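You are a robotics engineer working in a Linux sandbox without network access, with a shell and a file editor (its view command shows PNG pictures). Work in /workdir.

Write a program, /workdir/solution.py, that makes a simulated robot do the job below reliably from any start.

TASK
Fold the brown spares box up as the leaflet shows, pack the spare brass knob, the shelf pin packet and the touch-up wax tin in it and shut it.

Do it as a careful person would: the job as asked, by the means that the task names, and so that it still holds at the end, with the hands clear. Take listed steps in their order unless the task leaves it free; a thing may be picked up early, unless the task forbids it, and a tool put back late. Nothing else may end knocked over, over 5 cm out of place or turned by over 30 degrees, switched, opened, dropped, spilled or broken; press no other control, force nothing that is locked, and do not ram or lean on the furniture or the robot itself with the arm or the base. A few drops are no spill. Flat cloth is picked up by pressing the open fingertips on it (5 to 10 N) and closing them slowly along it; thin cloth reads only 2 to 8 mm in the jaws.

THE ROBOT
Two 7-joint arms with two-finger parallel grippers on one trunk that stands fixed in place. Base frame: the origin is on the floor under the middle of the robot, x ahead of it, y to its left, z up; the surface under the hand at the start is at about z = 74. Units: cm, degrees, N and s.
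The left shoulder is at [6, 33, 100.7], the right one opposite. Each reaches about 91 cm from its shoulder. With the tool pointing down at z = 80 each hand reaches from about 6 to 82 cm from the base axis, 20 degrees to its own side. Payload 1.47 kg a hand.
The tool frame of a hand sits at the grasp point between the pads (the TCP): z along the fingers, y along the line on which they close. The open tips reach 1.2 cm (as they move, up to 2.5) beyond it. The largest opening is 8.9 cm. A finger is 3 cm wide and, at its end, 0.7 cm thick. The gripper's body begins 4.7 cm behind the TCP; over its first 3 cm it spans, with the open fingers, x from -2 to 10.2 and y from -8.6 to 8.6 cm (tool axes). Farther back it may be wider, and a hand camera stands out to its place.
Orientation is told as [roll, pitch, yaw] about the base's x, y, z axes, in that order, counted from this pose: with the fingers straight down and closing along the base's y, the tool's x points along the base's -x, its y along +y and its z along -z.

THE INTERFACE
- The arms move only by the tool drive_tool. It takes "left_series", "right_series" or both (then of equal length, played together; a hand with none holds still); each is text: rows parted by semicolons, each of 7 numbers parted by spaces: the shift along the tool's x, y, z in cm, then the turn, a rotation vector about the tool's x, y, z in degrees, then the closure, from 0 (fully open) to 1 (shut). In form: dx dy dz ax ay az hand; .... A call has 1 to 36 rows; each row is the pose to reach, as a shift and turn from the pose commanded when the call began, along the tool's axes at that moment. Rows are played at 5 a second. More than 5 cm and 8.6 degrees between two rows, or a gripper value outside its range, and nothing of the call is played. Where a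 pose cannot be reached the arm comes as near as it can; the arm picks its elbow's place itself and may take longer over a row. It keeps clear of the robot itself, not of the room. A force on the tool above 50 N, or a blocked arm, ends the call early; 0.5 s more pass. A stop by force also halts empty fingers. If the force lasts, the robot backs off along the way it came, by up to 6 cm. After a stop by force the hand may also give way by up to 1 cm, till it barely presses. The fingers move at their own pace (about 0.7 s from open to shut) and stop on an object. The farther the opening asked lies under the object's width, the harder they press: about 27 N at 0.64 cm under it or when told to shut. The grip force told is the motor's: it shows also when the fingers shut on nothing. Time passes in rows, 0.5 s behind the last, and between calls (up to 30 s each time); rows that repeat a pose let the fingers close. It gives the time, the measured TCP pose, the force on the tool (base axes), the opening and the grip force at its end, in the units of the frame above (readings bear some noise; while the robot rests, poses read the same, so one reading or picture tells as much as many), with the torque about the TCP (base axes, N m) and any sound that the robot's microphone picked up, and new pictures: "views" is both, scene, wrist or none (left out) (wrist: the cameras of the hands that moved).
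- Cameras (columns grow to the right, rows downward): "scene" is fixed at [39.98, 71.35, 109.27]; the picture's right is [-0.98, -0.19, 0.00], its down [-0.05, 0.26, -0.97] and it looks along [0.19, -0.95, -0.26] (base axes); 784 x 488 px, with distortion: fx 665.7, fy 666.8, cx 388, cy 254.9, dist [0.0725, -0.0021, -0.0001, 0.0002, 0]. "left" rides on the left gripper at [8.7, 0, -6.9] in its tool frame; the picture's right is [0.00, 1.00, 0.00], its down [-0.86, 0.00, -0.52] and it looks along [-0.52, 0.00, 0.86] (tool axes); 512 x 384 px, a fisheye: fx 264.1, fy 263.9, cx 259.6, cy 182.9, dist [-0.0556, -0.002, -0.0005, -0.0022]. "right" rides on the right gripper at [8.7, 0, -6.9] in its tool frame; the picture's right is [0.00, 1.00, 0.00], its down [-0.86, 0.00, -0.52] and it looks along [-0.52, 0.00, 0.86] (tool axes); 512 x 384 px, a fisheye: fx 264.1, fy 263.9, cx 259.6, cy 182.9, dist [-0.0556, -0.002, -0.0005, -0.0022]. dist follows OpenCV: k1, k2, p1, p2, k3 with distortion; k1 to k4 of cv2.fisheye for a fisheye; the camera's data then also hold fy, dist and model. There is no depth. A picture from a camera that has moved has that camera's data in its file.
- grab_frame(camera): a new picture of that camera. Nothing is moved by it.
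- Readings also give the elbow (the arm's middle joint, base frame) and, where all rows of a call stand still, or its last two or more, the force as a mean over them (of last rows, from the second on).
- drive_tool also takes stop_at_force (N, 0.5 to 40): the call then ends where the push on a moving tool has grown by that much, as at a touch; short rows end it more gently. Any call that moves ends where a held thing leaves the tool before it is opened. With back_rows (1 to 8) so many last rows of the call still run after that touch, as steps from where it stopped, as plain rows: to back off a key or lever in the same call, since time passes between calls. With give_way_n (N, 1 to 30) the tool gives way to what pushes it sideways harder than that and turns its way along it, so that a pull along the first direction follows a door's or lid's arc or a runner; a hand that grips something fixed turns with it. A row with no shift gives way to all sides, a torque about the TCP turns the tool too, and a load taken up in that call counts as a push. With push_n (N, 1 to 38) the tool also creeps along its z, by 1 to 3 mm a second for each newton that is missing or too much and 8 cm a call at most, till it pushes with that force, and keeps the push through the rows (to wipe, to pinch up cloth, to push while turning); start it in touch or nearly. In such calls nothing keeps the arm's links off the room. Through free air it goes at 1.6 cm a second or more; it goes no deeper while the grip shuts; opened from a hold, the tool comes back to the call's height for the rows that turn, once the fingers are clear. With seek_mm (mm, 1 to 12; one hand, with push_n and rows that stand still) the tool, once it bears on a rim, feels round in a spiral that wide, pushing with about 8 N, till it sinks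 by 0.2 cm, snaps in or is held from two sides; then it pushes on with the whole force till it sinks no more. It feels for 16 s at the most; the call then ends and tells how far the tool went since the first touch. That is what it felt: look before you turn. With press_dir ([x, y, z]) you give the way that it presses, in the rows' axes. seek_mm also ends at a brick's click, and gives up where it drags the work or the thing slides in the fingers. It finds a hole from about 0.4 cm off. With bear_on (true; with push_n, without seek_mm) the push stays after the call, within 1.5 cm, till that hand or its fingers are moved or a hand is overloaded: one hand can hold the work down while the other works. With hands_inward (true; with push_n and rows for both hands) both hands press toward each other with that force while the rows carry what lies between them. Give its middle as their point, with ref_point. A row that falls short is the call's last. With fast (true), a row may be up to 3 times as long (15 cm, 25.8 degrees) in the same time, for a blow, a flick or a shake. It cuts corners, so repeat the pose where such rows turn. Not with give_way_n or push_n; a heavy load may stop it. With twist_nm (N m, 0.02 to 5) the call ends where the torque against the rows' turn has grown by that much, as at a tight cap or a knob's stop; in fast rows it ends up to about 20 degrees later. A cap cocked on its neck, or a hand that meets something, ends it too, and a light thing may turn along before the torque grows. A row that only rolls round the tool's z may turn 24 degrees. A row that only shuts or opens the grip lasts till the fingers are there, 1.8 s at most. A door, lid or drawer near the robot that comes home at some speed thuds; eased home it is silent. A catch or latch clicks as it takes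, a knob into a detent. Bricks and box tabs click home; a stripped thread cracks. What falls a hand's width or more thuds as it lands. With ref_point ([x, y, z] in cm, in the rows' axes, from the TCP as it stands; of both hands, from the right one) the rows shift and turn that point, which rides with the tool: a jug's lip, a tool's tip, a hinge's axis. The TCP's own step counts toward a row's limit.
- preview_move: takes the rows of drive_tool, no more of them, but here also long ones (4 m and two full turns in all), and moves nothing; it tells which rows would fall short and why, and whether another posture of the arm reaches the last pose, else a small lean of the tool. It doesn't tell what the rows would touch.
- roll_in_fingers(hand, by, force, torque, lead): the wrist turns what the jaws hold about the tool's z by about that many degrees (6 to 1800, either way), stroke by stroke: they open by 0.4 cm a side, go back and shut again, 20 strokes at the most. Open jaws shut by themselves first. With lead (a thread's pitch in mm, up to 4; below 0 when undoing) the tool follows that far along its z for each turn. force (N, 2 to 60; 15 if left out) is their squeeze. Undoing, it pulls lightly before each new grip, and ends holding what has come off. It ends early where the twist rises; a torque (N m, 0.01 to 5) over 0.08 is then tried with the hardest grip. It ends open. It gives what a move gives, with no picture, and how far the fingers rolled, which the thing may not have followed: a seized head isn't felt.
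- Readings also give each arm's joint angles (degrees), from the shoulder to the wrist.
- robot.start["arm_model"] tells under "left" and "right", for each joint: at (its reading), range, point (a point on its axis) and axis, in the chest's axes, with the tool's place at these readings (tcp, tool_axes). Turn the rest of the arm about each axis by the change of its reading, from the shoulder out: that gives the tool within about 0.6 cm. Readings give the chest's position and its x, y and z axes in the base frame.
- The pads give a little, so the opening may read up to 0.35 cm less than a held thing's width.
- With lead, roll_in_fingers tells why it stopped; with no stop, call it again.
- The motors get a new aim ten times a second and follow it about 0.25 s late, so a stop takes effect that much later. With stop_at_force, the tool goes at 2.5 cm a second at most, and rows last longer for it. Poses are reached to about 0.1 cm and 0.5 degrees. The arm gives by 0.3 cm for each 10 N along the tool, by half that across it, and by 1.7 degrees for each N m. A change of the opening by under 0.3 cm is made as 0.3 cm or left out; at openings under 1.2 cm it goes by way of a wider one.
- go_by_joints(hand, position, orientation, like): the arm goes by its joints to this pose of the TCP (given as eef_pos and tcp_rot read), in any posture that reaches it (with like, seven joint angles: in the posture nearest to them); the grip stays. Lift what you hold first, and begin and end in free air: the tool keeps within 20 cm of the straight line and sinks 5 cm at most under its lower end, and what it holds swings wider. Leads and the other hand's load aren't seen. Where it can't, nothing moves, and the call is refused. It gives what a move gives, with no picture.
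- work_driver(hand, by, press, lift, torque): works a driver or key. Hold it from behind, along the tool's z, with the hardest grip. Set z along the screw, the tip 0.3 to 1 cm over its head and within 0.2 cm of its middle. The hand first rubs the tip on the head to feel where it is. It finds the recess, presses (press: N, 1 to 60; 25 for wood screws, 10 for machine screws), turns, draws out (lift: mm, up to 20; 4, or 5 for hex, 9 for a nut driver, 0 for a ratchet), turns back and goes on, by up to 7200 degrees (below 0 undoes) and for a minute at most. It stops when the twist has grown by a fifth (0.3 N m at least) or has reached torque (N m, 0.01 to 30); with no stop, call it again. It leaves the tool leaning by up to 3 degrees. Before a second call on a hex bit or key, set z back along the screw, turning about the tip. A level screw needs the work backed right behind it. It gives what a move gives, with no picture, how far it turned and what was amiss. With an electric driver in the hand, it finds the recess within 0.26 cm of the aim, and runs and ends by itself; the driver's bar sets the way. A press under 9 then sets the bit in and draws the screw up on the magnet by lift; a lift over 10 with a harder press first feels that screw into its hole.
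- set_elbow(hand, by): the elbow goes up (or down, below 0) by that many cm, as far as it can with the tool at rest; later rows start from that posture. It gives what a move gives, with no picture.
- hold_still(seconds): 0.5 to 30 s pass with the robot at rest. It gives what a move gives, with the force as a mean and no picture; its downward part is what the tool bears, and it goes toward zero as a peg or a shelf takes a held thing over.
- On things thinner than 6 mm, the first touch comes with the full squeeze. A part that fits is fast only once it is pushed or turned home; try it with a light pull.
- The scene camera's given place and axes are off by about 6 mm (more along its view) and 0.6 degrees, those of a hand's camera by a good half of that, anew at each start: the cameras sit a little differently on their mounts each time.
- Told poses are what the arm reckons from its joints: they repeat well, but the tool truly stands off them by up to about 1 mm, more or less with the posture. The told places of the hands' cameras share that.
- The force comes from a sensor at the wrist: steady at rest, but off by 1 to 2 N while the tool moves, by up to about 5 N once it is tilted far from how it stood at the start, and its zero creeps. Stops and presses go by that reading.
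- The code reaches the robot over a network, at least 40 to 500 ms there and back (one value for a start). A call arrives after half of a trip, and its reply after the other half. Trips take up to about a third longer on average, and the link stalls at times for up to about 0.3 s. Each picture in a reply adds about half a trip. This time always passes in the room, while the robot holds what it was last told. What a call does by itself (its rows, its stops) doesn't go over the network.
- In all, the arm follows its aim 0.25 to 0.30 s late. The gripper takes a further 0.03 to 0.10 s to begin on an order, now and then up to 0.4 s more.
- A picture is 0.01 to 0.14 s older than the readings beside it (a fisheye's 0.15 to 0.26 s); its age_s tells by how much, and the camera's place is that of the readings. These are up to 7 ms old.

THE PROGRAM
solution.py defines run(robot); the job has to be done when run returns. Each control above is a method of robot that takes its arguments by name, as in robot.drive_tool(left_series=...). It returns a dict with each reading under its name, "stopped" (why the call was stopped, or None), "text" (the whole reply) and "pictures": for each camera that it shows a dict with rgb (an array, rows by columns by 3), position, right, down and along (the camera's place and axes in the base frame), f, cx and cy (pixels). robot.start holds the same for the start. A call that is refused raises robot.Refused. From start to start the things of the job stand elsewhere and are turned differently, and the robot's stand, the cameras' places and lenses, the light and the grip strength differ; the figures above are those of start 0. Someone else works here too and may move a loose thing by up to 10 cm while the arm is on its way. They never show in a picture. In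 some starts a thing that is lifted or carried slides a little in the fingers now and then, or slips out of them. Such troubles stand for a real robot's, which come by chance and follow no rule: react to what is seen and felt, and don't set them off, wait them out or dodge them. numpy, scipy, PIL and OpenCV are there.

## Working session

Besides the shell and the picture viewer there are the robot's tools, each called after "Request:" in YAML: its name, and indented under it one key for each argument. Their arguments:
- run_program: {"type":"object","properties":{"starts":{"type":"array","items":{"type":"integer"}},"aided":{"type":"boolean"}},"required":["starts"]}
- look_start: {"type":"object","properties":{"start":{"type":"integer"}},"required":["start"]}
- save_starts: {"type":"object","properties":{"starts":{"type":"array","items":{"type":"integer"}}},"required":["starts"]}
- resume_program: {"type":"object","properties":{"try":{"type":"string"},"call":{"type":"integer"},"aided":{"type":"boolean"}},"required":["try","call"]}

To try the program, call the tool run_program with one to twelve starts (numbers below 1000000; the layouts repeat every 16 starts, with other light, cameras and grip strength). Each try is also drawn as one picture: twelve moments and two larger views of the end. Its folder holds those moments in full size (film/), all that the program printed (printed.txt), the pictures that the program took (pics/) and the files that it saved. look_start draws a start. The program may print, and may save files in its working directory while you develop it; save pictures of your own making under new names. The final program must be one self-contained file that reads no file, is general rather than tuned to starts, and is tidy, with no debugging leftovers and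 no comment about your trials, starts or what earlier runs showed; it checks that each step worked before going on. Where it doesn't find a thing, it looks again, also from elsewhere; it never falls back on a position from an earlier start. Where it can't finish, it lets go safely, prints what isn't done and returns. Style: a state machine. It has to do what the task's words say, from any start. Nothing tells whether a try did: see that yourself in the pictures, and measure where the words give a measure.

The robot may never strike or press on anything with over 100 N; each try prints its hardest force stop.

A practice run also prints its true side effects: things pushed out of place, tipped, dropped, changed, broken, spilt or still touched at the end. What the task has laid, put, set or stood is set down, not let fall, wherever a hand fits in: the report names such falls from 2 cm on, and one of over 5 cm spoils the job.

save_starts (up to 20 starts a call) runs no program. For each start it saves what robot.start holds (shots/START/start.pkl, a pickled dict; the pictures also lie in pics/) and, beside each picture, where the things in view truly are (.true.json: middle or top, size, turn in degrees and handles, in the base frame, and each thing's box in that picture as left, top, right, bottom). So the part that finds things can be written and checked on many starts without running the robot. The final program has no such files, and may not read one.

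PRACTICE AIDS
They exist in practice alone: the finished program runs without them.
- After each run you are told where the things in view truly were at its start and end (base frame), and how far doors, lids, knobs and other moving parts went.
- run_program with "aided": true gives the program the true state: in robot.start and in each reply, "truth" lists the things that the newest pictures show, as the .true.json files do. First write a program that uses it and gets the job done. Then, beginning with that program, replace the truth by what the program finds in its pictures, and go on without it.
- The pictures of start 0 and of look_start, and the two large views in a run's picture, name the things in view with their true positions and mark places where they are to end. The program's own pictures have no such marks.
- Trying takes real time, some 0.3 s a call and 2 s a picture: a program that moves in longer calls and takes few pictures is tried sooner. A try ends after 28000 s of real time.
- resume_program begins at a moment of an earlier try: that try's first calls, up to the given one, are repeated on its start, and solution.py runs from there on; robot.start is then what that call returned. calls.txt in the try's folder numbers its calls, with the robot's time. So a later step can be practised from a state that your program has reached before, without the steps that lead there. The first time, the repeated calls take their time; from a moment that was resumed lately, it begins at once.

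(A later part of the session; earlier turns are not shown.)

```bash
cd /workdir && ls && wc -l src/*.py
```

```text
dev
mk.py
pics
runs
shots
solution.py
src
start0
v
  110 src/1_head.py
  138 src/2_arms.py
  104 src/3_box.py
  263 src/4a_fit.py
  105 src/4b_eyes.py
  924 src/5_job.py
 1644 total
```

```bash
cd /workdir && cat src/1_head.py src/2_arms.py src/3_box.py
```

```text
"""Folds the spares box as its leaflet shows, packs the three spares in it and shuts it.

Units are cm, degrees and N. Most poses are given in the box frame: its origin lies on the
table under the middle of the box's floor, X points to the near side wall, Y to the lid, Z up.
"""
import re
from collections import Counter, namedtuple
from contextlib import suppress
from itertools import product

import cv2
import numpy as np
from scipy.ndimage import maximum_filter
from scipy.spatial.transform import Rotation

HANDS = ('left', 'right')
X, Y, Z = np.eye(3)
TOOL_DOWN = np.diag([-1.0, 1.0, -1.0])
OPEN = 8.88
FINGER_HALF = 1.5       # half a finger's width
SHUT_HALF = 0.53        # half the thickness of the two shut fingertips
SHOULDER = {'left': np.array([6, 33, 100.7]), 'right': np.array([6, -33, 100.7])}
TABLE_Z = 74.0

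Pose = namedtuple('Pose', 'p R gap')
Fit = namedtuple('Fit', 'box fold agreement score')
Grasp = namedtuple('Grasp', 'R heading nod width room')
Panel = namedtuple('Panel', 'parent outward outline cut')
Spare = namedtuple('Spare', 'length width height colour spot hand_yaw')


class Setback(Exception):
    """A step did not work."""


# ---------------------------------------------------------------- geometry

def cos(a):
    return np.cos(np.radians(a))


def sin(a):
    return np.sin(np.radians(a))


def unit(v):
    return np.asarray(v, float) / np.linalg.norm(v)


def turn(axis, angle):
    """Rotation matrix about a unit axis."""
    k = np.cross(np.eye(3), axis)
    return np.eye(3) + sin(angle) * k + (1 - cos(angle)) * k @ k


def angle_between(a, b):
    return np.degrees(np.arccos(np.clip((np.trace(a.T @ b) - 1) / 2, -1, 1)))


def wrap(angle, period=360):
    return (angle + period / 2) % period - period / 2


def attitude(yaw=0, lean=0, nod=0):
    """Tool axes with the fingers down and the camera at `yaw` from X; the hand then leans
    toward -Y by `lean` and toward X by `nod`."""
    return turn(Y, nod) @ turn(X, lean) @ turn(Z, yaw + 180) @ TOOL_DOWN


def tool_axes(x, z):
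    return np.column_stack([x, np.cross(z, x), z])


def finger_toward(R, direction):
    """Which finger (+1 or -1 along the tool's y) lies toward a direction."""
    return 1 if R[:, 1] @ direction > 0 else -1


def tip_length(gap):
    """How far the fingertips reach beyond the TCP; they swing forward as they shut."""
    return np.sqrt(5.5 ** 2 - (3.5465 - (OPEN - gap) / 2) ** 2) - 3.0039


def wrist_reach(hand, tcp, R):
    """How far the arm's wrist joint is from its shoulder with the tool in this pose."""
    flange = tcp - 24.6 * R[:, 2] - SHOULDER[hand]
    along = flange @ R[:, 2]
    return np.hypot(along, np.linalg.norm(flange - along * R[:, 2]) - 7.6)


class Frame:
    """A frame that lies on the table."""

    def __init__(self, x, y, yaw):
        self.x, self.y, self.yaw = x, y, yaw
        self.origin = np.array([x, y, TABLE_Z])
        self.axes = turn(Z, yaw)

    def to_base(self, points):
        return self.origin + np.asarray(points, float) @ self.axes.T

    def from_base(self, points):
        return (np.asarray(points, float) - self.origin) @ self.axes

    def pose(self, tip, R, gap=0, finger=0, dx=0, dy=0):
        """The tool pose that puts a point of the fingertips at `tip`: the middle between them,
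        or the inner face of one finger, shifted by dx and dy along the tool's axes."""
        R = self.axes @ R
        return Pose(self.to_base(tip) - R @ [dx, finger * gap / 2 + dy, tip_length(gap)], R, gap)


# ---------------------------------------------------------------- the arms

class Arms:
    """Turns lists of poses into drive_tool rows, and keeps track of what was commanded."""

    LOWEST_YAW = {'left': -45, 'right': -315}       # each wrist turns one round from here
    GIVE = np.array([0.018, 0.018, 0.035])          # cm per N along the tool's axes
    GAPS, CLOSURES = (0, 0.8, 2.21, 4.4, 6.69, OPEN), (1, 0.9, 0.75, 0.5, 0.25, 0)

    def __init__(self, robot):
        self.robot = robot
        self.reply = robot.start
        self.aim = {hand: self.measured(hand) for hand in HANDS}
        self.zero = {hand: np.zeros(3) for hand in HANDS}
        self.clicks = 0

    def measured(self, hand):
        R = Rotation.from_euler('xyz', self.reply[hand + '_tcp_rot'], degrees=True).as_matrix()
        return Pose(np.array(self.reply[hand + '_eef_pos']), R @ TOOL_DOWN,
                    self.reply[hand + '_finger_gap'])

    def force(self, hand):
        return np.array(self.reply[hand + '_ft_force']) - self.zero[hand]

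    def tip(self, hand, finger=0, dx=0):
        p, R, gap = self.measured(hand)
        return p + R @ [dx, finger * gap / 2, tip_length(gap)]

    def shifted(self, hand, by, gap=None):
        p, R, held = self.aim[hand]
        return Pose(p + by, R, held if gap is None else gap)

    def swing_and_yaw(self, hand, R):
        """Splits an attitude into the tool's tilt and its yaw within the wrist's range."""
        axis = np.cross(-Z, R[:, 2])
        size = np.linalg.norm(axis)
        swing = axis / max(size, 1e-9) * np.arctan2(size, -R[2, 2])
        flat = Rotation.from_rotvec(-swing).as_matrix() @ R @ TOOL_DOWN
        yaw, low = np.degrees(np.arctan2(flat[1, 0], flat[0, 0])), self.LOWEST_YAW[hand]
        return np.array([*np.degrees(swing[:2]), (yaw - low) % 360 + low])

    def rows(self, hand, way, step, turn_step):
        """Fills in the poses between those of a way."""
        def attitude_of(a):
            swing = Rotation.from_rotvec([a[0], a[1], 0], degrees=True).as_matrix()
            return swing @ turn(Z, a[2]) @ TOOL_DOWN

        rows, last = [], self.aim[hand]
        for pose in [way] if isinstance(way, Pose) else way:
            a, b = self.swing_and_yaw(hand, last.R), self.swing_and_yaw(hand, pose.R)
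            spin = np.linalg.norm((b - a)[:2]) + abs((b - a)[2])
            n = int(max(1, np.ceil(np.linalg.norm(pose.p - last.p) / step), np.ceil(spin / turn_step)))
            rows += [Pose(last.p + t * (pose.p - last.p), attitude_of(a + t * (b - a)),
                          last.gap + t * (pose.gap - last.gap)) for t in np.arange(1, n + 1) / n]
            last = pose
        return rows

    def series(self, hand, rows):
        p0, R0, _ = self.aim[hand]
        numbers = ([*R0.T @ (p - p0), *Rotation.from_matrix(R0.T @ R).as_rotvec(degrees=True),
                    np.interp(gap, self.GAPS, self.CLOSURES)] for p, R, gap in rows)
        return ';'.join(' '.join(f'{v:.4f}' for v in row) for row in numbers)

    def take(self, reply):
        self.reply = reply
        self.clicks += reply['text'].count('click')

    def drive(self, ways, step=3.5, turn_step=8.0, carrying=False, **options):
        """Plays a way (a pose or a list of poses) for each hand named; tells why it was stopped.
        Card that slides off a finger stops a call like a lost load, and then the way goes on."""
        ways = {hand: self.rows(hand, way, step, turn_step) for hand, way in ways.items()}
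        count = max(map(len, ways.values()))
        ways = {hand: rows + rows[-1:] * (count - len(rows)) for hand, rows in ways.items()}
        first = 0
        while first < count:
            end = min(count, first + 36)
            while any(angle_between(self.aim[hand].R, pose.R) > 165
                      for hand in ways for pose in ways[hand][first:end]):
                end -= 1
            series = {hand + '_series': self.series(hand, ways[hand][first:end]) for hand in ways}
            self.take(self.robot.drive_tool(**series, views='none', **options))
            stopped = self.reply['stopped']
            for hand in ways:
                last = ways[hand][end - 1]
                self.aim[hand] = self.measured(hand)._replace(gap=last.gap) if stopped else last
            if stopped and 'left the tool' in stopped and not carrying:
                row = re.search(r'row (\d+)', stopped)
                first = first + max(1, int(row[1]) - 1) if row else end
            elif stopped:
                return stopped
            else:
                first = end
        return None

    def work(self, ways, **options):
        """A move in touch with the card, which has to run to its end."""
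        stopped = self.drive(ways, **options)
        if stopped:
            raise Setback(f'a move was stopped: {stopped}')

    def travel(self, ways, **options):
        """A move that ends in free air, where the aim and the force's zero are taken anew."""
        self.work(ways, **options)
        for hand in ways:
            self.settle(hand)

    def settle(self, hand):
        self.aim[hand] = self.measured(hand)._replace(gap=self.aim[hand].gap)
        self.zero[hand] = np.array(self.reply[hand + '_ft_force'])

    def press(self, hand, direction, force, way=None, rows=5, **options):
        """Keeps up a push along a direction, on the spot or along a way."""
        aim = self.aim[hand]
        self.work({hand: way or [aim] * rows}, push_n=force,
                  press_dir=list(aim.R.T @ unit(direction)), **options)
        p, R, _ = self.measured(hand)
        self.aim[hand] = self.aim[hand]._replace(p=p - R @ (self.GIVE * (R.T @ self.force(hand))))

    def bear_down(self, hand, force):
        """Leaves a hand pressing straight down, without the side force that its give brings."""
        self.press(hand, -Z, 0.4 * force, bear_on=True)
        for gain in (0.068, 0.045):
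            relief = self.shifted(hand, gain * self.force(hand) * [1, 1, 0])
            self.press(hand, -Z, force, [relief] * 5, bear_on=True)

    def rise(self, hand, height, gap=None):
        lift = max(0.1, TABLE_Z + height - self.tip(hand)[2])
        self.travel({hand: self.shifted(hand, lift * Z, gap)})

    def repose(self, hand, pose, like):
        rpy = Rotation.from_matrix(pose.R @ TOOL_DOWN).as_euler('xyz', degrees=True)
        self.take(self.robot.go_by_joints(hand=hand, position=pose.p.tolist(), orientation=rpy.tolist(), like=like))
        self.settle(hand)

    def wait(self, seconds):
        self.take(self.robot.hold_still(seconds=seconds))


# ---------------------------------------------------------------- the box and the spares

CARD = 0.3
SIDE_HINGE, SIDE_EDGE, EAR_HINGE, EAR_END = 8.15, 12.97, 6.82, -12.8
FRONT_HINGE, TOP_HINGE, INNER_HINGE, FRONT_EDGE = -7.17, -11.98, -12.65, -17.35
BACK_HINGE, LID_HINGE, FLAP_HINGE, FLAP_EDGE, WING_HINGE = 7.16, 11.96, 25.25, 29.15, 7.67
LID_LENGTH = FLAP_HINGE - LID_HINGE
WALL_TOP = 5.11
NEAR, FAR, FRONT, BACK = 1, -1, -1, 1


def side_name(sx):
    return ('near' if sx == NEAR else 'far') + ' side'


def ear_name(sx, sy):
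    return ('near' if sx == NEAR else 'far') + (' back' if sy == BACK else ' front') + ' ear'


def wing_name(sx):
    return ('near' if sx == NEAR else 'far') + ' wing'


def make_panels():
    """The blank's panels, parents first. An outline is convex and begins with the panel's own
    crease; `cut` numbers those of its edges that are cut."""
    panels = {}

    def add(name, parent, outward, outline, cut):
        panels[name] = Panel(parent, outward, np.array(outline, float), cut)

    def strip(half, first, last, end=None):
        return [(-half, first), (half, first), (end or half, last), (-(end or half), last)]

    add('floor', None, Y, strip(SIDE_HINGE, FRONT_HINGE, BACK_HINGE), ())
    add('front wall', 'floor', -Y, strip(8.2, FRONT_HINGE, TOP_HINGE), (1, 3))
    add('wall top', 'front wall', -Y, strip(8.0, TOP_HINGE, INNER_HINGE), (1, 3))
    add('inner wall', 'wall top', -Y, strip(7.85, INNER_HINGE, FRONT_EDGE, 7.65), (1, 2, 3))
    add('back wall', 'floor', Y, strip(8.2, BACK_HINGE, LID_HINGE), (1, 3))
    add('lid', 'back wall', Y, strip(WING_HINGE, LID_HINGE, FLAP_HINGE), ())
    add('lid flap', 'lid', Y, strip(7.25, FLAP_HINGE, FLAP_EDGE, 6.1), (1, 2, 3))
    for sx in (NEAR, FAR):
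        add(side_name(sx), 'floor', sx * X, [(sx * x, y) for y, x in strip(EAR_HINGE, SIDE_HINGE, SIDE_EDGE)], (2,))
        for sy, end in ((FRONT, -EAR_END), (BACK, 12.4)):
            corners = [(8.45, EAR_HINGE), (12.8, EAR_HINGE), (12.8, end - 2), (11.8, end), (8.45, end)]
            add(ear_name(sx, sy), side_name(sx), sy * Y, [(sx * x, sy * y) for x, y in corners], (1, 2, 3, 4))
        corners = [(0.7, 0), (12.65, 0), (11.2, 3.95), (4.7, 3.95), (2.6, 2.8), (1.3, 1.3)]
        add(wing_name(sx), 'lid', sx * X, [(sx * (WING_HINGE + d), LID_HINGE + s) for s, d in corners], (1, 2, 3, 4, 5))
    return panels


PANELS = make_panels()


def place_panels(box, fold):
    """For each panel the turn and shift that take the flat blank's points to the base frame."""
    placed = {'floor': (box.axes, box.origin + CARD / 2 * Z)}
    for name, panel in PANELS.items():
        if panel.parent:
            R, shift = placed[panel.parent]
            hinge, bend = np.array([*panel.outline[0], 0]), turn(np.cross(panel.outward, Z), fold[name])
            placed[name] = (R @ bend, shift + R @ (hinge - bend @ hinge))
    return placed


def front_point(wall, beta, along, top=None):
    """Y and Z of a point on the inner wall's outer face, `along` from its crease. The front wall
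    stands at `wall`; the wall top and the inner wall are bent from it by `beta` together."""
    top = min(90, 0.65 * beta) if top is None else top
    y, z = FRONT_HINGE, CARD / 2
    for length, angle in ((FRONT_HINGE - TOP_HINGE, wall), (TOP_HINGE - INNER_HINGE, wall + top),
                          (along, wall + beta)):
        y, z = y - length * cos(angle), z + length * sin(angle)
    return y - CARD / 2 * sin(wall + beta), z - CARD / 2 * cos(wall + beta)


def lid_axes(back, lid):
    """The middle of the lid's hinge, the direction along the lid, and its inner face's normal."""
    wall, slope = LID_HINGE - BACK_HINGE, back + lid
    return (np.array([0, BACK_HINGE + wall * cos(back), CARD / 2 + wall * sin(back)]),
            np.array([0, cos(slope), sin(slope)]), np.array([0, -sin(slope), cos(slope)]))


SPARES = {      # spot and hand_yaw: where in the box it goes, and how the hand is turned there
    'spare brass knob': Spare(3.0, 3.0, 2.8, 'gold', (0.2, -2.7), 90),
    'shelf pin packet': Spare(5.0, 3.4, 1.8, 'green', (3.6, 1.4), 180),
    'touch-up wax tin': Spare(4.5, 4.5, 1.9, 'blue', (-3.6, 1.0), 180),
}
DISH, DISH_FLOOR = (25.0, 11.0), 0.4


def footprint(frame, length, width, hollow=False):
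    """Points that fill a rectangle, or a circle if its sides are equal, or that line its rim."""
    grid = np.meshgrid(*(np.linspace(-side / 2, side / 2, int(4 * side)) for side in (length, width)))
    x, y = (part.ravel() for part in grid)
    depth = length / 2 - np.hypot(x, y) if length == width else np.minimum(length / 2 - abs(x), width / 2 - abs(y))
    return frame.to_base(np.column_stack([x, y, 0 * x])[(depth >= 0) & (depth < (0.5 if hollow else np.inf))])


def clearance(points, frame, xs, ys):
    """How far the nearest point stays out of a rectangle in a frame; below 0 if one lies in it."""
    x, y, _ = frame.from_base(points).T
    return np.min(np.max([xs[0] - x, x - xs[1], ys[0] - y, y - ys[1]], axis=0), initial=99)
```

```bash
cd /workdir && sed -n 1,480p src/5_job.py
```

```text
# ---------------------------------------------------------------- the job

SIDES = [side_name(sx) for sx in (NEAR, FAR)]
EARS = [ear_name(sx, sy) for sx in (NEAR, FAR) for sy in (FRONT, BACK)]
ROLL = ['front wall', 'wall top', 'inner wall']
WINGS = [wing_name(sx) for sx in (NEAR, FAR)]


class Job:
    """A state machine: each state does one step, checks it, and returns the next state.
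    After a setback the hands let go, the box is looked at anew, and the step is tried again."""

    TRIES = 5
    FALL_BACK = {'slide_blank': 'survey', 'fold_sides': 'start_sides', 'seat_tabs': 'roll_front',
                 'lock_front': 'roll_front', 'free_wall_top': 'roll_front', 'tuck_flap': 'close_wings'}
    POSTURE = [-10, 35, 35, 110, -10, 50, -140]     # elbow over the arm, clear of the joints' ends
    REACH = 62

    def __init__(self, robot):
        self.robot = robot
        self.arms = Arms(robot)
        self.eyes = Eyes(robot)
        self.box = self.work_place = None
        self.fold = Counter()       # each panel's angle
        self.unseen = []            # panels that were bent since the last look
        self.mishaps = []           # the angles that they may have instead of the intended ones
        self.grip = None            # the hand that holds the box down, and where
        self.calibrated = self.folded = False
        self.packed = []
        self.grasps = {name: [] for name in SPARES}

    def run(self):
        state, setbacks = 'survey', Counter()
        while state:
            self.log('==', state)
            try:
                state = getattr(self, state)()
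            except (Setback, self.robot.Refused) as setback:
                self.log('FAILED', state, setback)
                self.retreat()
                setbacks[state, len(self.packed)] += 1
                if setbacks[state, len(self.packed)] >= self.TRIES:
                    print(f'Gave up at the step "{state}": {setback}.', self.undone())
                    return
                state = self.FALL_BACK.get(state, state)
        print('The box is folded, packed and shut.')

    def undone(self):
        left = [] if self.folded else ['fold the box']
        left += [f'pack the {name}' for name in SPARES if name not in self.packed] + ['shut the lid']
        return f'Not done: {", ".join(left)}.'

    def retreat(self):
        """Lets go of the card, takes both hands up and aside, and looks at the box from there."""
        arms = self.arms
        for hand in sorted(HANDS, key=lambda hand: bool(self.grip) and hand == self.grip[0]):
            p, R, gap = arms.aim[hand] = arms.measured(hand)
            with suppress(Setback, self.robot.Refused):
                if arms.tip(hand)[2] < TABLE_Z + 22:
                    gap = min(OPEN, gap + 1.5)
                    arms.travel({hand: [Pose(p, R, gap), Pose(p - 5 * R[:, 2], R, gap)]}, step=1.2)
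                    arms.rise(hand, 14)
                if self.box:
                    self.park(hand, attitude(90, 20) if hand == 'left' else attitude(-90, -25), OPEN)
        self.grip = None
        if self.box:
            with suppress(Setback):
                self.see(reach=18, turns=40)

    # ---- helpers

    def move(self, hand, way, **options):
        self.arms.travel({hand: way}, **options)

    def work(self, hand, way, **options):
        self.arms.work({hand: way}, **options)

    def push(self, hand, direction, force, way=None, **options):
        self.arms.press(hand, self.box.axes @ direction, force, way, **options)

    def tip(self, hand, finger=0, dx=0):
        return self.box.from_base(self.arms.tip(hand, finger, dx))

    def force(self, hand):
        return self.arms.force(hand) @ self.box.axes

    def know(self, angles):
        """Notes angles that need no measuring."""
        self.fold, self.unseen, self.mishaps = Counter({**self.fold, **angles}), [], []

    def will_bend(self, angles, *mishaps):
        """Notes at what angles panels should come to rest; the next look measures them."""
        self.know(angles)
        self.unseen, self.mishaps = list(angles), mishaps

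    def see(self, *panels, also=(), **extent):
        """Finds the box anew, with the angles of these panels and of those that were bent."""
        pictures = [*also, *(self.eyes.view(hand) for hand in HANDS)]
        panels = [name for name in PANELS if name in panels or name in self.unseen]
        guesses = [Counter({**self.fold, **angles}) for angles in ({}, *self.mishaps)]
        self.box, fold = self.eyes.find_box(pictures, self.box, guesses, panels, **extent)
        self.know(fold)
        self.log('see', panels)

    def expect(self, panel, low, high=180):
        if not low <= self.fold[panel] <= high:
            raise Setback(f'the {panel} stands at {self.fold[panel]:.0f} degrees')

    def hold(self, hand, y, R, gap=0):
        """One hand keeps the box down on the table."""
        if self.grip == (hand, y):
            return
        self.let_go()
        tilt = np.hypot(R[2, 0], R[2, 1])
        self.move(hand, self.box.pose([0, y, 12], R, gap))
        self.move(hand, self.box.pose([0, y, CARD + 0.5 + tilt * (FINGER_HALF if gap else SHUT_HALF)], R, gap), step=2)
        self.arms.bear_down(hand, 25)
        self.grip = (hand, y)

    def let_go(self):
        if self.grip:
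            hand, self.grip = self.grip[0], None
            self.work(hand, self.arms.shifted(hand, 2 * Z), step=0.7)
            self.arms.rise(hand, 13)
            self.park(hand)

    def park(self, hand, R=None, gap=None):
        """Takes a hand up and out to its own end of the box."""
        aim = self.arms.aim[hand]
        spot = [0, -20, 15] if hand == 'left' else [0, 24, 26 if self.fold['back wall'] > 20 else 15]
        way = [self.box.pose(spot, self.box.axes.T @ aim.R, aim.gap)]
        if R is not None:
            way.append(self.box.pose(spot, R, aim.gap if gap is None else gap))
        self.move(hand, way)

    # ---- finding the blank and bringing it within reach of both hands

    def survey(self):
        """Looks over the table, from other places too if the blank does not show."""
        for x, y, z, least in ((41, 22, 28, 0.73), (48, 14, 34, 0.69), (36, 28, 36, 0.64)):
            for hand, sign in (('left', 1), ('right', -1)):
                self.move(hand, Pose(np.array([x, sign * y, TABLE_Z + z]), TOOL_DOWN, OPEN))
                self.arms.repose(hand, self.arms.aim[hand], self.POSTURE)
            pictures = [self.eyes.view(hand) for hand in HANDS]
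            with suppress(Setback):
                self.box, _ = self.eyes.find_box(pictures, Frame(56, -10, 180), [self.fold], (), 24, 70, least)
                break
        else:
            raise Setback('the blank was not found')
        self.eyes.map_table(pictures, self.box)
        self.eyes.find_spares(pictures[0])
        self.work_place = self.choose_work_place()
        self.log('plan', self.eyes.table_edge, self.work_place, self.eyes.dish, self.eyes.spares)
        return 'slide_blank'

    def choose_work_place(self):
        """A place on the table that both arms reach well, with room for the hands around it."""
        edge = self.eyes.table_edge
        best_x = max(46, min(51, edge + 19))

        def place(x, y):
            return Frame(x, y, 180 + np.interp(x, [47, 56], [8, 0]) * np.interp(y, [-20, -6], [0, 1]))

        def cost(frame):
            room = min(clearance(self.eyes.obstacles, frame, (-half, half), ys)
                       for half, ys in ((5, (-23.5, 33)), (15, (-19.5, 26))))
            return 3 * max(0, -room) + abs(frame.x - best_x) - 0.3 * frame.y

        return min((place(x, y) for x in max(46, edge + 9) + np.arange(12) for y in range(-26, -5)), key=cost)

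    def off_place(self):
        goal = self.work_place
        return np.hypot(self.box.x - goal.x, self.box.y - goal.y) + abs(self.box.yaw - goal.yaw) / 3

    def slide_blank(self):
        """Takes the flat blank between both hands by its ends and slides it to the work place."""
        def room(end):
            return min(2, clearance(self.eyes.obstacles, self.box, (end[0] - 0.6, end[0] + 0.6), (end[1] - 4, end[1])))

        front = max(((10.4, EAR_END), (0, FRONT_EDGE), (-10.4, EAR_END)), key=room)
        ends = {'left': (*front, FRONT), 'right': (np.clip(front[0], -4, 4), FLAP_EDGE, BACK)}
        level = dict.fromkeys(HANDS, 0.08)

        def at(box, off, z=0.0):
            return {hand: box.pose([x, y + sy * off, level[hand] + z], attitude(-90 * sy), dx=FINGER_HALF)
                    for hand, (x, y, sy) in ends.items()}

        def squeeze():
            for hand in HANDS:
                level[hand] += np.clip(0.08 - self.tip(hand)[2], -0.1, 0.1) + (self.force(hand)[2] > 4) * 0.06
            self.log('slide', off, self.tip('left'), self.tip('right'), self.force('left'), self.force('right'))
            return (self.force('right')[1] - self.force('left')[1]) / 2

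        self.arms.travel(at(self.box, 1, 10))
        self.see()
        self.arms.travel(at(self.box, 0.8, 0.8))
        self.arms.work(at(self.box, 0.8), step=0.3)
        off = -0.1
        for _ in range(6):
            self.arms.work(at(self.box, off), step=0.3)
            lack = 7 - squeeze()
            if lack < 1.5:
                break
            off -= min(0.25, lack / 24)
        if lack > 4:
            raise Setback('the blank is not between the hands')
        start = np.array([self.box.x, self.box.y, self.box.yaw])
        change = np.array([self.work_place.x, self.work_place.y, self.work_place.yaw]) - start
        legs = int(np.ceil((np.hypot(*change[:2]) + 0.45 * abs(change[2])) / 6))
        for leg in range(legs):
            stations = [at(Frame(*start + t * change), off) for t in (leg + np.linspace(0, 1, 9)) / legs]
            self.arms.work({hand: [station[hand] for station in stations] for hand in HANDS})
            self.box = Frame(*start + (leg + 1) / legs * change)
            off -= np.clip((7 - squeeze()) / 24, -0.15, 0.15)
        self.arms.work(at(self.box, 0.8), step=0.3)
        self.arms.travel(at(self.box, 1, 16))
        self.see()
        if self.off_place() > 3:
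            raise Setback('the blank did not follow the hands')
        return 'start_sides' if self.calibrated else 'calibrate'

    def calibrate(self):
        """Shows the flat blank to each hand's camera from several sides."""
        views = []
        for hand, sign in (('left', 1), ('right', -1)):
            stations = (([3, 2 - 4 * sign, 17], 180, 10), ([0, 2 - 3 * sign, 11], 90, 20), ([-1, 2, 12], 30, 0))
            for tip, yaw, lean in stations:
                self.move(hand, self.box.pose(tip, attitude(sign * yaw, sign * lean), OPEN))
                views.append(self.eyes.view(hand))
            self.move(hand, self.box.pose([10 * sign, -16 * sign, 15], attitude(35 * sign, 20 * sign)))
        self.box, self.calibrated = self.eyes.calibrate(views, self.box), True
        self.log('mounts', *self.eyes.mounts.values())
        return 'start_sides'

    # ---- leaflet step 2: the side walls

    def start_sides(self):
        """Gives both side walls a first bend, so that a finger can get behind them."""
        least, most = sorted(self.fold[name] for name in SIDES)
        if most < 40 and self.off_place() > 4:
            return 'slide_blank'
        if most < 40 and least < 7:
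            self.squeeze_sides()
            self.arms.travel({'left': self.box.pose([6, -18, 15], attitude(45, 20)),
                              'right': self.box.pose([-6, 18, 15], attitude(-45, -20))})
            self.see()
            for name in SIDES:
                self.expect(name, 7)
            return 'start_sides'
        return 'fold_sides'

    def squeeze_sides(self):
        """Squeezes the blank across its side walls while lifting their edges, so that both rise."""
        sides = {'left': NEAR, 'right': FAR}
        length = SIDE_EDGE - SIDE_HINGE
        sag = {'left': 0.33, 'right': 0}        # the near hand sinks as it is pushed toward the robot
        trim = {hand: np.zeros(3) for hand in HANDS}
        level = dict.fromkeys(HANDS, SHUT_HALF * sin(25))

        def at(x, z, trimmed=False):
            return {hand: self.box.pose([sx * (x + FINGER_HALF), 0, level[hand] + z] + trimmed * trim[hand],
                                        attitude(0, 25 * sx)) for hand, sx in sides.items()}

        def lift(angle):
            self.arms.work(at(SIDE_HINGE + length * cos(angle) - 0.3, length * sin(angle), True), step=0.25)
            squeeze = (self.force('left')[0] - self.force('right')[0]) / 2
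            lack = np.clip((np.interp(angle, [8, 18, 31], [26, 19, 12]) - squeeze) / 18, -0.6, 0.6)
            for hand, sx in sides.items():
                tip, up = self.tip(hand) - level[hand] * Z, self.force(hand)[2]
                trim[hand] += [-sx * lack, -0.7 * tip[1], 0.8 * (length * sin(angle) - tip[2]) + sag[hand] * lack]
                if tip[2] < 0.05 and up > 3:
                    trim[hand][2] += (up - 3) / 30
            self.log('steer', angle, self.force('left'), self.force('right'), self.tip('left'), self.tip('right'))
            return squeeze > 3

        def span():
            return self.tip('left')[0] - self.tip('right')[0]

        self.arms.travel(at(SIDE_EDGE + 1, 9))
        self.see()
        self.arms.travel(at(SIDE_EDGE + 0.7, 0.8))
        self.arms.work(at(SIDE_EDGE + 0.7, -0.2), step=0.3)
        level.update({hand: max(0.15, self.tip(hand)[2]) for hand in HANDS})
        self.log('level', level['left'], level['right'])
        if max(level.values()) > 0.42:
            raise Setback('a finger came down on the blank')
        for _ in range(4):
            lift(0)
        flat = span()
        if not all(map(lift, (4, 8, 13, 18))):
            raise Setback('the blank slipped from between the hands')
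        bending = span() < flat - 0.25
        if bending:
            self.will_bend(dict.fromkeys(SIDES, 18), dict.fromkeys(SIDES, 0))
            if all(map(lift, (24, 31, 39))):
                self.arms.wait(3)
        else:
            lift(0)
        self.arms.work(at(SIDE_EDGE + 0.6, 2.2 if bending else 0.2), step=0.35)
        self.arms.travel(at(SIDE_EDGE + 1, 13))

    def look_from_left(self):
        self.move('left', self.box.pose([0, -6, 13], attitude(90, 20), OPEN))
        self.see()

    def fold_sides(self):
        """Bends each side wall well past upright, so that it springs back to about upright."""
        self.hold('right', 10, attitude(-30, -25))
        self.look_from_left()
        for sx in (NEAR, FAR):
            if self.fold[side_name(sx)] < 70:
                self.bend_side(sx)
                self.look_from_left()
                self.expect(side_name(sx), 70)
        return 'fold_front_ears'

    def bend_side(self, sx):
        R = attitude(90, 20)
        finger, low = finger_toward(R, sx * X), FINGER_HALF * sin(20)

        def at(x, z):
            return self.box.pose([sx * x, -3, z + low], R, OPEN, finger)

        def on_wall(a, bite=0.0):
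            if a < 85:
                return at(SIDE_HINGE + length * cos(a) + 0.15 * sin(a) - bite, length * sin(a) - overlap(a))
            return at(SIDE_HINGE + 3.8 * cos(a) + 0.15 * sin(a), 0.15 + 3.8 * sin(a) - 0.15 * cos(a))

        def overlap(a):
            return np.interp(a, [30, 60], [min(1.4, length * sin(rest) - 0.1), 1.4])

        length, rest = SIDE_EDGE - SIDE_HINGE, np.clip(self.fold[side_name(sx)], 8, 17)
        self.will_bend({side_name(sx): 81})
        self.move('left', at(SIDE_EDGE + 0.6, 7))
        self.move('left', at(SIDE_EDGE + 0.6, length * sin(rest) - overlap(rest) + 0.3), step=2)
        self.work('left', [on_wall(rest + a, bite) for a, bite in ((0, 0), (0, 0.35), (8, 0.35), (16, 0.2))], step=0.3)
        self.work('left', [on_wall(a) for a in np.linspace(rest + 24, 132, 12)], step=1)
        self.push('left', [-0.35 * sx, 0, -0.94], 10, rows=25)
        self.log('side', self.force('left'), self.tip('left', finger))
        self.move('left', [on_wall(a) for a in np.linspace(132, 65, 6)] + [at(11, 7)], step=1.5)

    # ---- leaflet step 3: the four ears

    def fold_front_ears(self):
        if self.grip is None:
            self.hold('right', 10, attitude(-30, -25))
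            self.look_from_left()
        self.fold_ears('left', FRONT, attitude(90, 20), self.look_from_left)
        self.park('left', attitude(180, 25), 0)
        return 'fold_back_ears'

    def look_from_right(self):
        self.move('right', self.box.pose([0, 9, 13], attitude(-90, -20), OPEN))
        self.see()

    def fold_back_ears(self):
        self.hold('left', -10, attitude(180, 25))
        self.look_from_right()
        self.fold_ears('right', BACK, attitude(-90, -20), self.look_from_right)
        self.park('right', attitude(180, -22), 0)
        return 'raise_front'

    def fold_ears(self, hand, sy, R, look):
        for sx in (NEAR, FAR):
            name = ear_name(sx, sy)
            if self.fold[name] < 76:
                self.will_bend({name: 87})
                self.bend_ear(hand, sx, sy, R)
                look()
                self.expect(name, 76, 110)

    def bend_ear(self, hand, sx, sy, R):
        """One finger sweeps the ear round, then the jaws pinch it toward its side wall."""
        inner = finger_toward(R, -sx * X)
        reach, most = (4.0, 148) if sy == FRONT else (3.7, 153)

        def at(x, y, z, gap, finger=inner):
            return self.box.pose([sx * x, sy * y, z], R, gap, finger)

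        def on_ear(a):
            x = SIDE_HINGE + 0.05 - reach * sin(a) + 0.15 * cos(a) + np.interp(a, [60, 90], [1.2, 0])
            outer = np.interp(a, [60, 105, 120], [14, 10.5, 8.4])
            return at(x, EAR_HINGE + reach * cos(a) + 0.15 * sin(a) + FINGER_HALF, 2, min(OPEN, outer - x))

        beside = EAR_HINGE + reach + FINGER_HALF
        self.move(hand, at(12, beside, 7.5, 2.5))
        self.move(hand, at(12, beside, 2, 2.5), step=2)
        self.work(hand, [on_ear(a) for a in [*np.linspace(0, 105, 9), *np.linspace(108, most, 9)]], step=1)
        self.arms.wait(5)
        y = EAR_HINGE + reach * cos(most) + FINGER_HALF + 0.1
        self.move(hand, [at(8.2, y, 2, 7.5, -inner), at(8.2, y, 4, 7.5, -inner), at(9.6, y, 7.5, OPEN, -inner)], step=1)

    # ---- leaflet steps 4 and 5: the front wall, rolled over the ears and locked

    def edge_pose(self, sy, y, z, lean, spin=0, nod=0):
        """The fingers' narrow faces against the blank's front or back end."""
        return self.box.pose([0, y, z], attitude((spin - 90) * sy, -lean * sy, nod), 2.4, dx=FINGER_HALF)

    def lift_edge(self, hand, sy, hinge, edge, height, force):
        """Gets under a cut edge that lies on the table: one finger lifts it by friction, the other
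        stays low, takes it over, and leans back into a ramp. A raised edge needs only the ramp."""
        length, half = abs(edge - hinge), 1.2 + SHUT_HALF

        def at(z, above, lean, spin, nod):
            out = np.sqrt(length ** 2 - (z + above * cos(lean)) ** 2) + half * abs(sin(spin)) - above * sin(lean)
            return self.edge_pose(sy, hinge + sy * out, level + z, lean, spin, nod)

        if height > 2.8:
            self.move(hand, [self.edge_pose(sy, edge + sy, z, 40) for z in (height + 6, 2.3)])
            return
        self.move(hand, self.edge_pose(sy, edge + sy, 10, 0, 5))
        self.move(hand, self.edge_pose(sy, edge + sy, 0.6, 0, 5))
        self.work(hand, self.edge_pose(sy, edge + sy, -0.2, 0, 5), step=0.3)
        level = self.tip(hand)[2]
        stations = [(0, 0, 0, 5, 0), (0.5, 0.4, 0, 5, 15), (0.5, 0.4, 0, -5, 15),
                    (0.6, 0.8, 8, -5, 0), (2.1, 0.8, 38, 0, 0)]
        self.work(hand, [self.edge_pose(sy, edge + sy, level, 0, 5), at(*stations[0])], step=0.3)
        self.push(hand, -sy * Y, force)
        for first, last in zip(stations, stations[1:]):
            self.log('edge', self.force(hand), self.tip(hand, dx=FINGER_HALF))
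            offset = (self.arms.aim[hand].p - at(*first).p) * [1, 1, 0]
            if np.linalg.norm(offset) > 1.5:
                raise Setback('the fingers lost the edge')
            way = [at(*station) for station in np.linspace(first, last, 7)[1:]]
            self.push(hand, -sy * Y, force, [pose._replace(p=pose.p + offset) for pose in way])
        self.log('edge', self.force(hand), self.tip(hand, dx=FINGER_HALF), truth=1)

    def raise_front(self):
        def under(a):
            r = np.interp(a, [12, 15, 25, 45, 70, 90], [9.3, 8.9, 8.3, 8.2, 8.4, 8.6])
            return self.edge_pose(FRONT, FRONT_HINGE - r * cos(a) - 0.15 * sin(a), 0.15 + r * sin(a),
                                  np.interp(a, [12, 15], [40, 48]))

        def over(beta):
            return self.edge_pose(FRONT, *front_point(94, beta, 3.7), 42)

        def look():
            self.move('left', self.box.pose([0, -15, 14], attitude(90, 15), OPEN))
            self.see()

        self.hold('right', 2.5, attitude(180, -22))
        look()
        top = self.fold['wall top']
        height = front_point(self.fold['front wall'], top + self.fold['inner wall'], INNER_HINGE - FRONT_EDGE, top)[1]
        self.will_bend({'front wall': 52, 'wall top': 16})
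        self.lift_edge('left', FRONT, FRONT_HINGE, FRONT_EDGE, height, 5)
        angles = [*np.linspace(14, 17, 3), *np.linspace(22, 88, 10)]
        self.work('left', [under(a) for a in angles], step=0.7, turn_step=4)
        self.work('left', [over(beta) for beta in (10, 22, 34, 45)], step=0.6)
        self.arms.wait(5)
        self.move('left', [over(15), under(80), under(65), self.edge_pose(FRONT, -16, 8, 35)], step=1.5)
        look()
        self.expect('front wall', 35)
        self.park('left', attitude(180, 32), 0)
        return 'roll_front'

    def hold_back_ears(self):
        """The right fingers stand on the two back ears, which keeps both side walls upright."""
        if self.grip == ('right', 6.9):
            return
        R = attitude(90, -18)
        self.let_go()
        self.park('right', R, OPEN)
        self.move('right', self.box.pose([0, 6.9, 11], R, OPEN))
        self.see()
        self.move('right', self.box.pose([0, 6.9, 6.2], R, OPEN))
        self.push('right', -Z, 6, rows=8)
        if self.tip('right')[2] < 3.3:
            raise Setback('the fingers missed the back ears')
        self.work('right', self.box.pose([0, 6.9, self.tip('right')[2] - 0.55], R, 7.9), step=0.2)
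        self.push('right', -Z, 10, rows=8, bear_on=True)
        self.log('ears', self.force('right'), self.tip('right'))
        self.grip = ('right', 6.9)
        self.know(dict.fromkeys(SIDES, 91))

    def astride(self, z, gap):
        return self.box.pose([0, (2 * FRONT_HINGE + TOP_HINGE - INNER_HINGE) / 2, z], attitude(180), gap)

    def straddle_wall(self):
```

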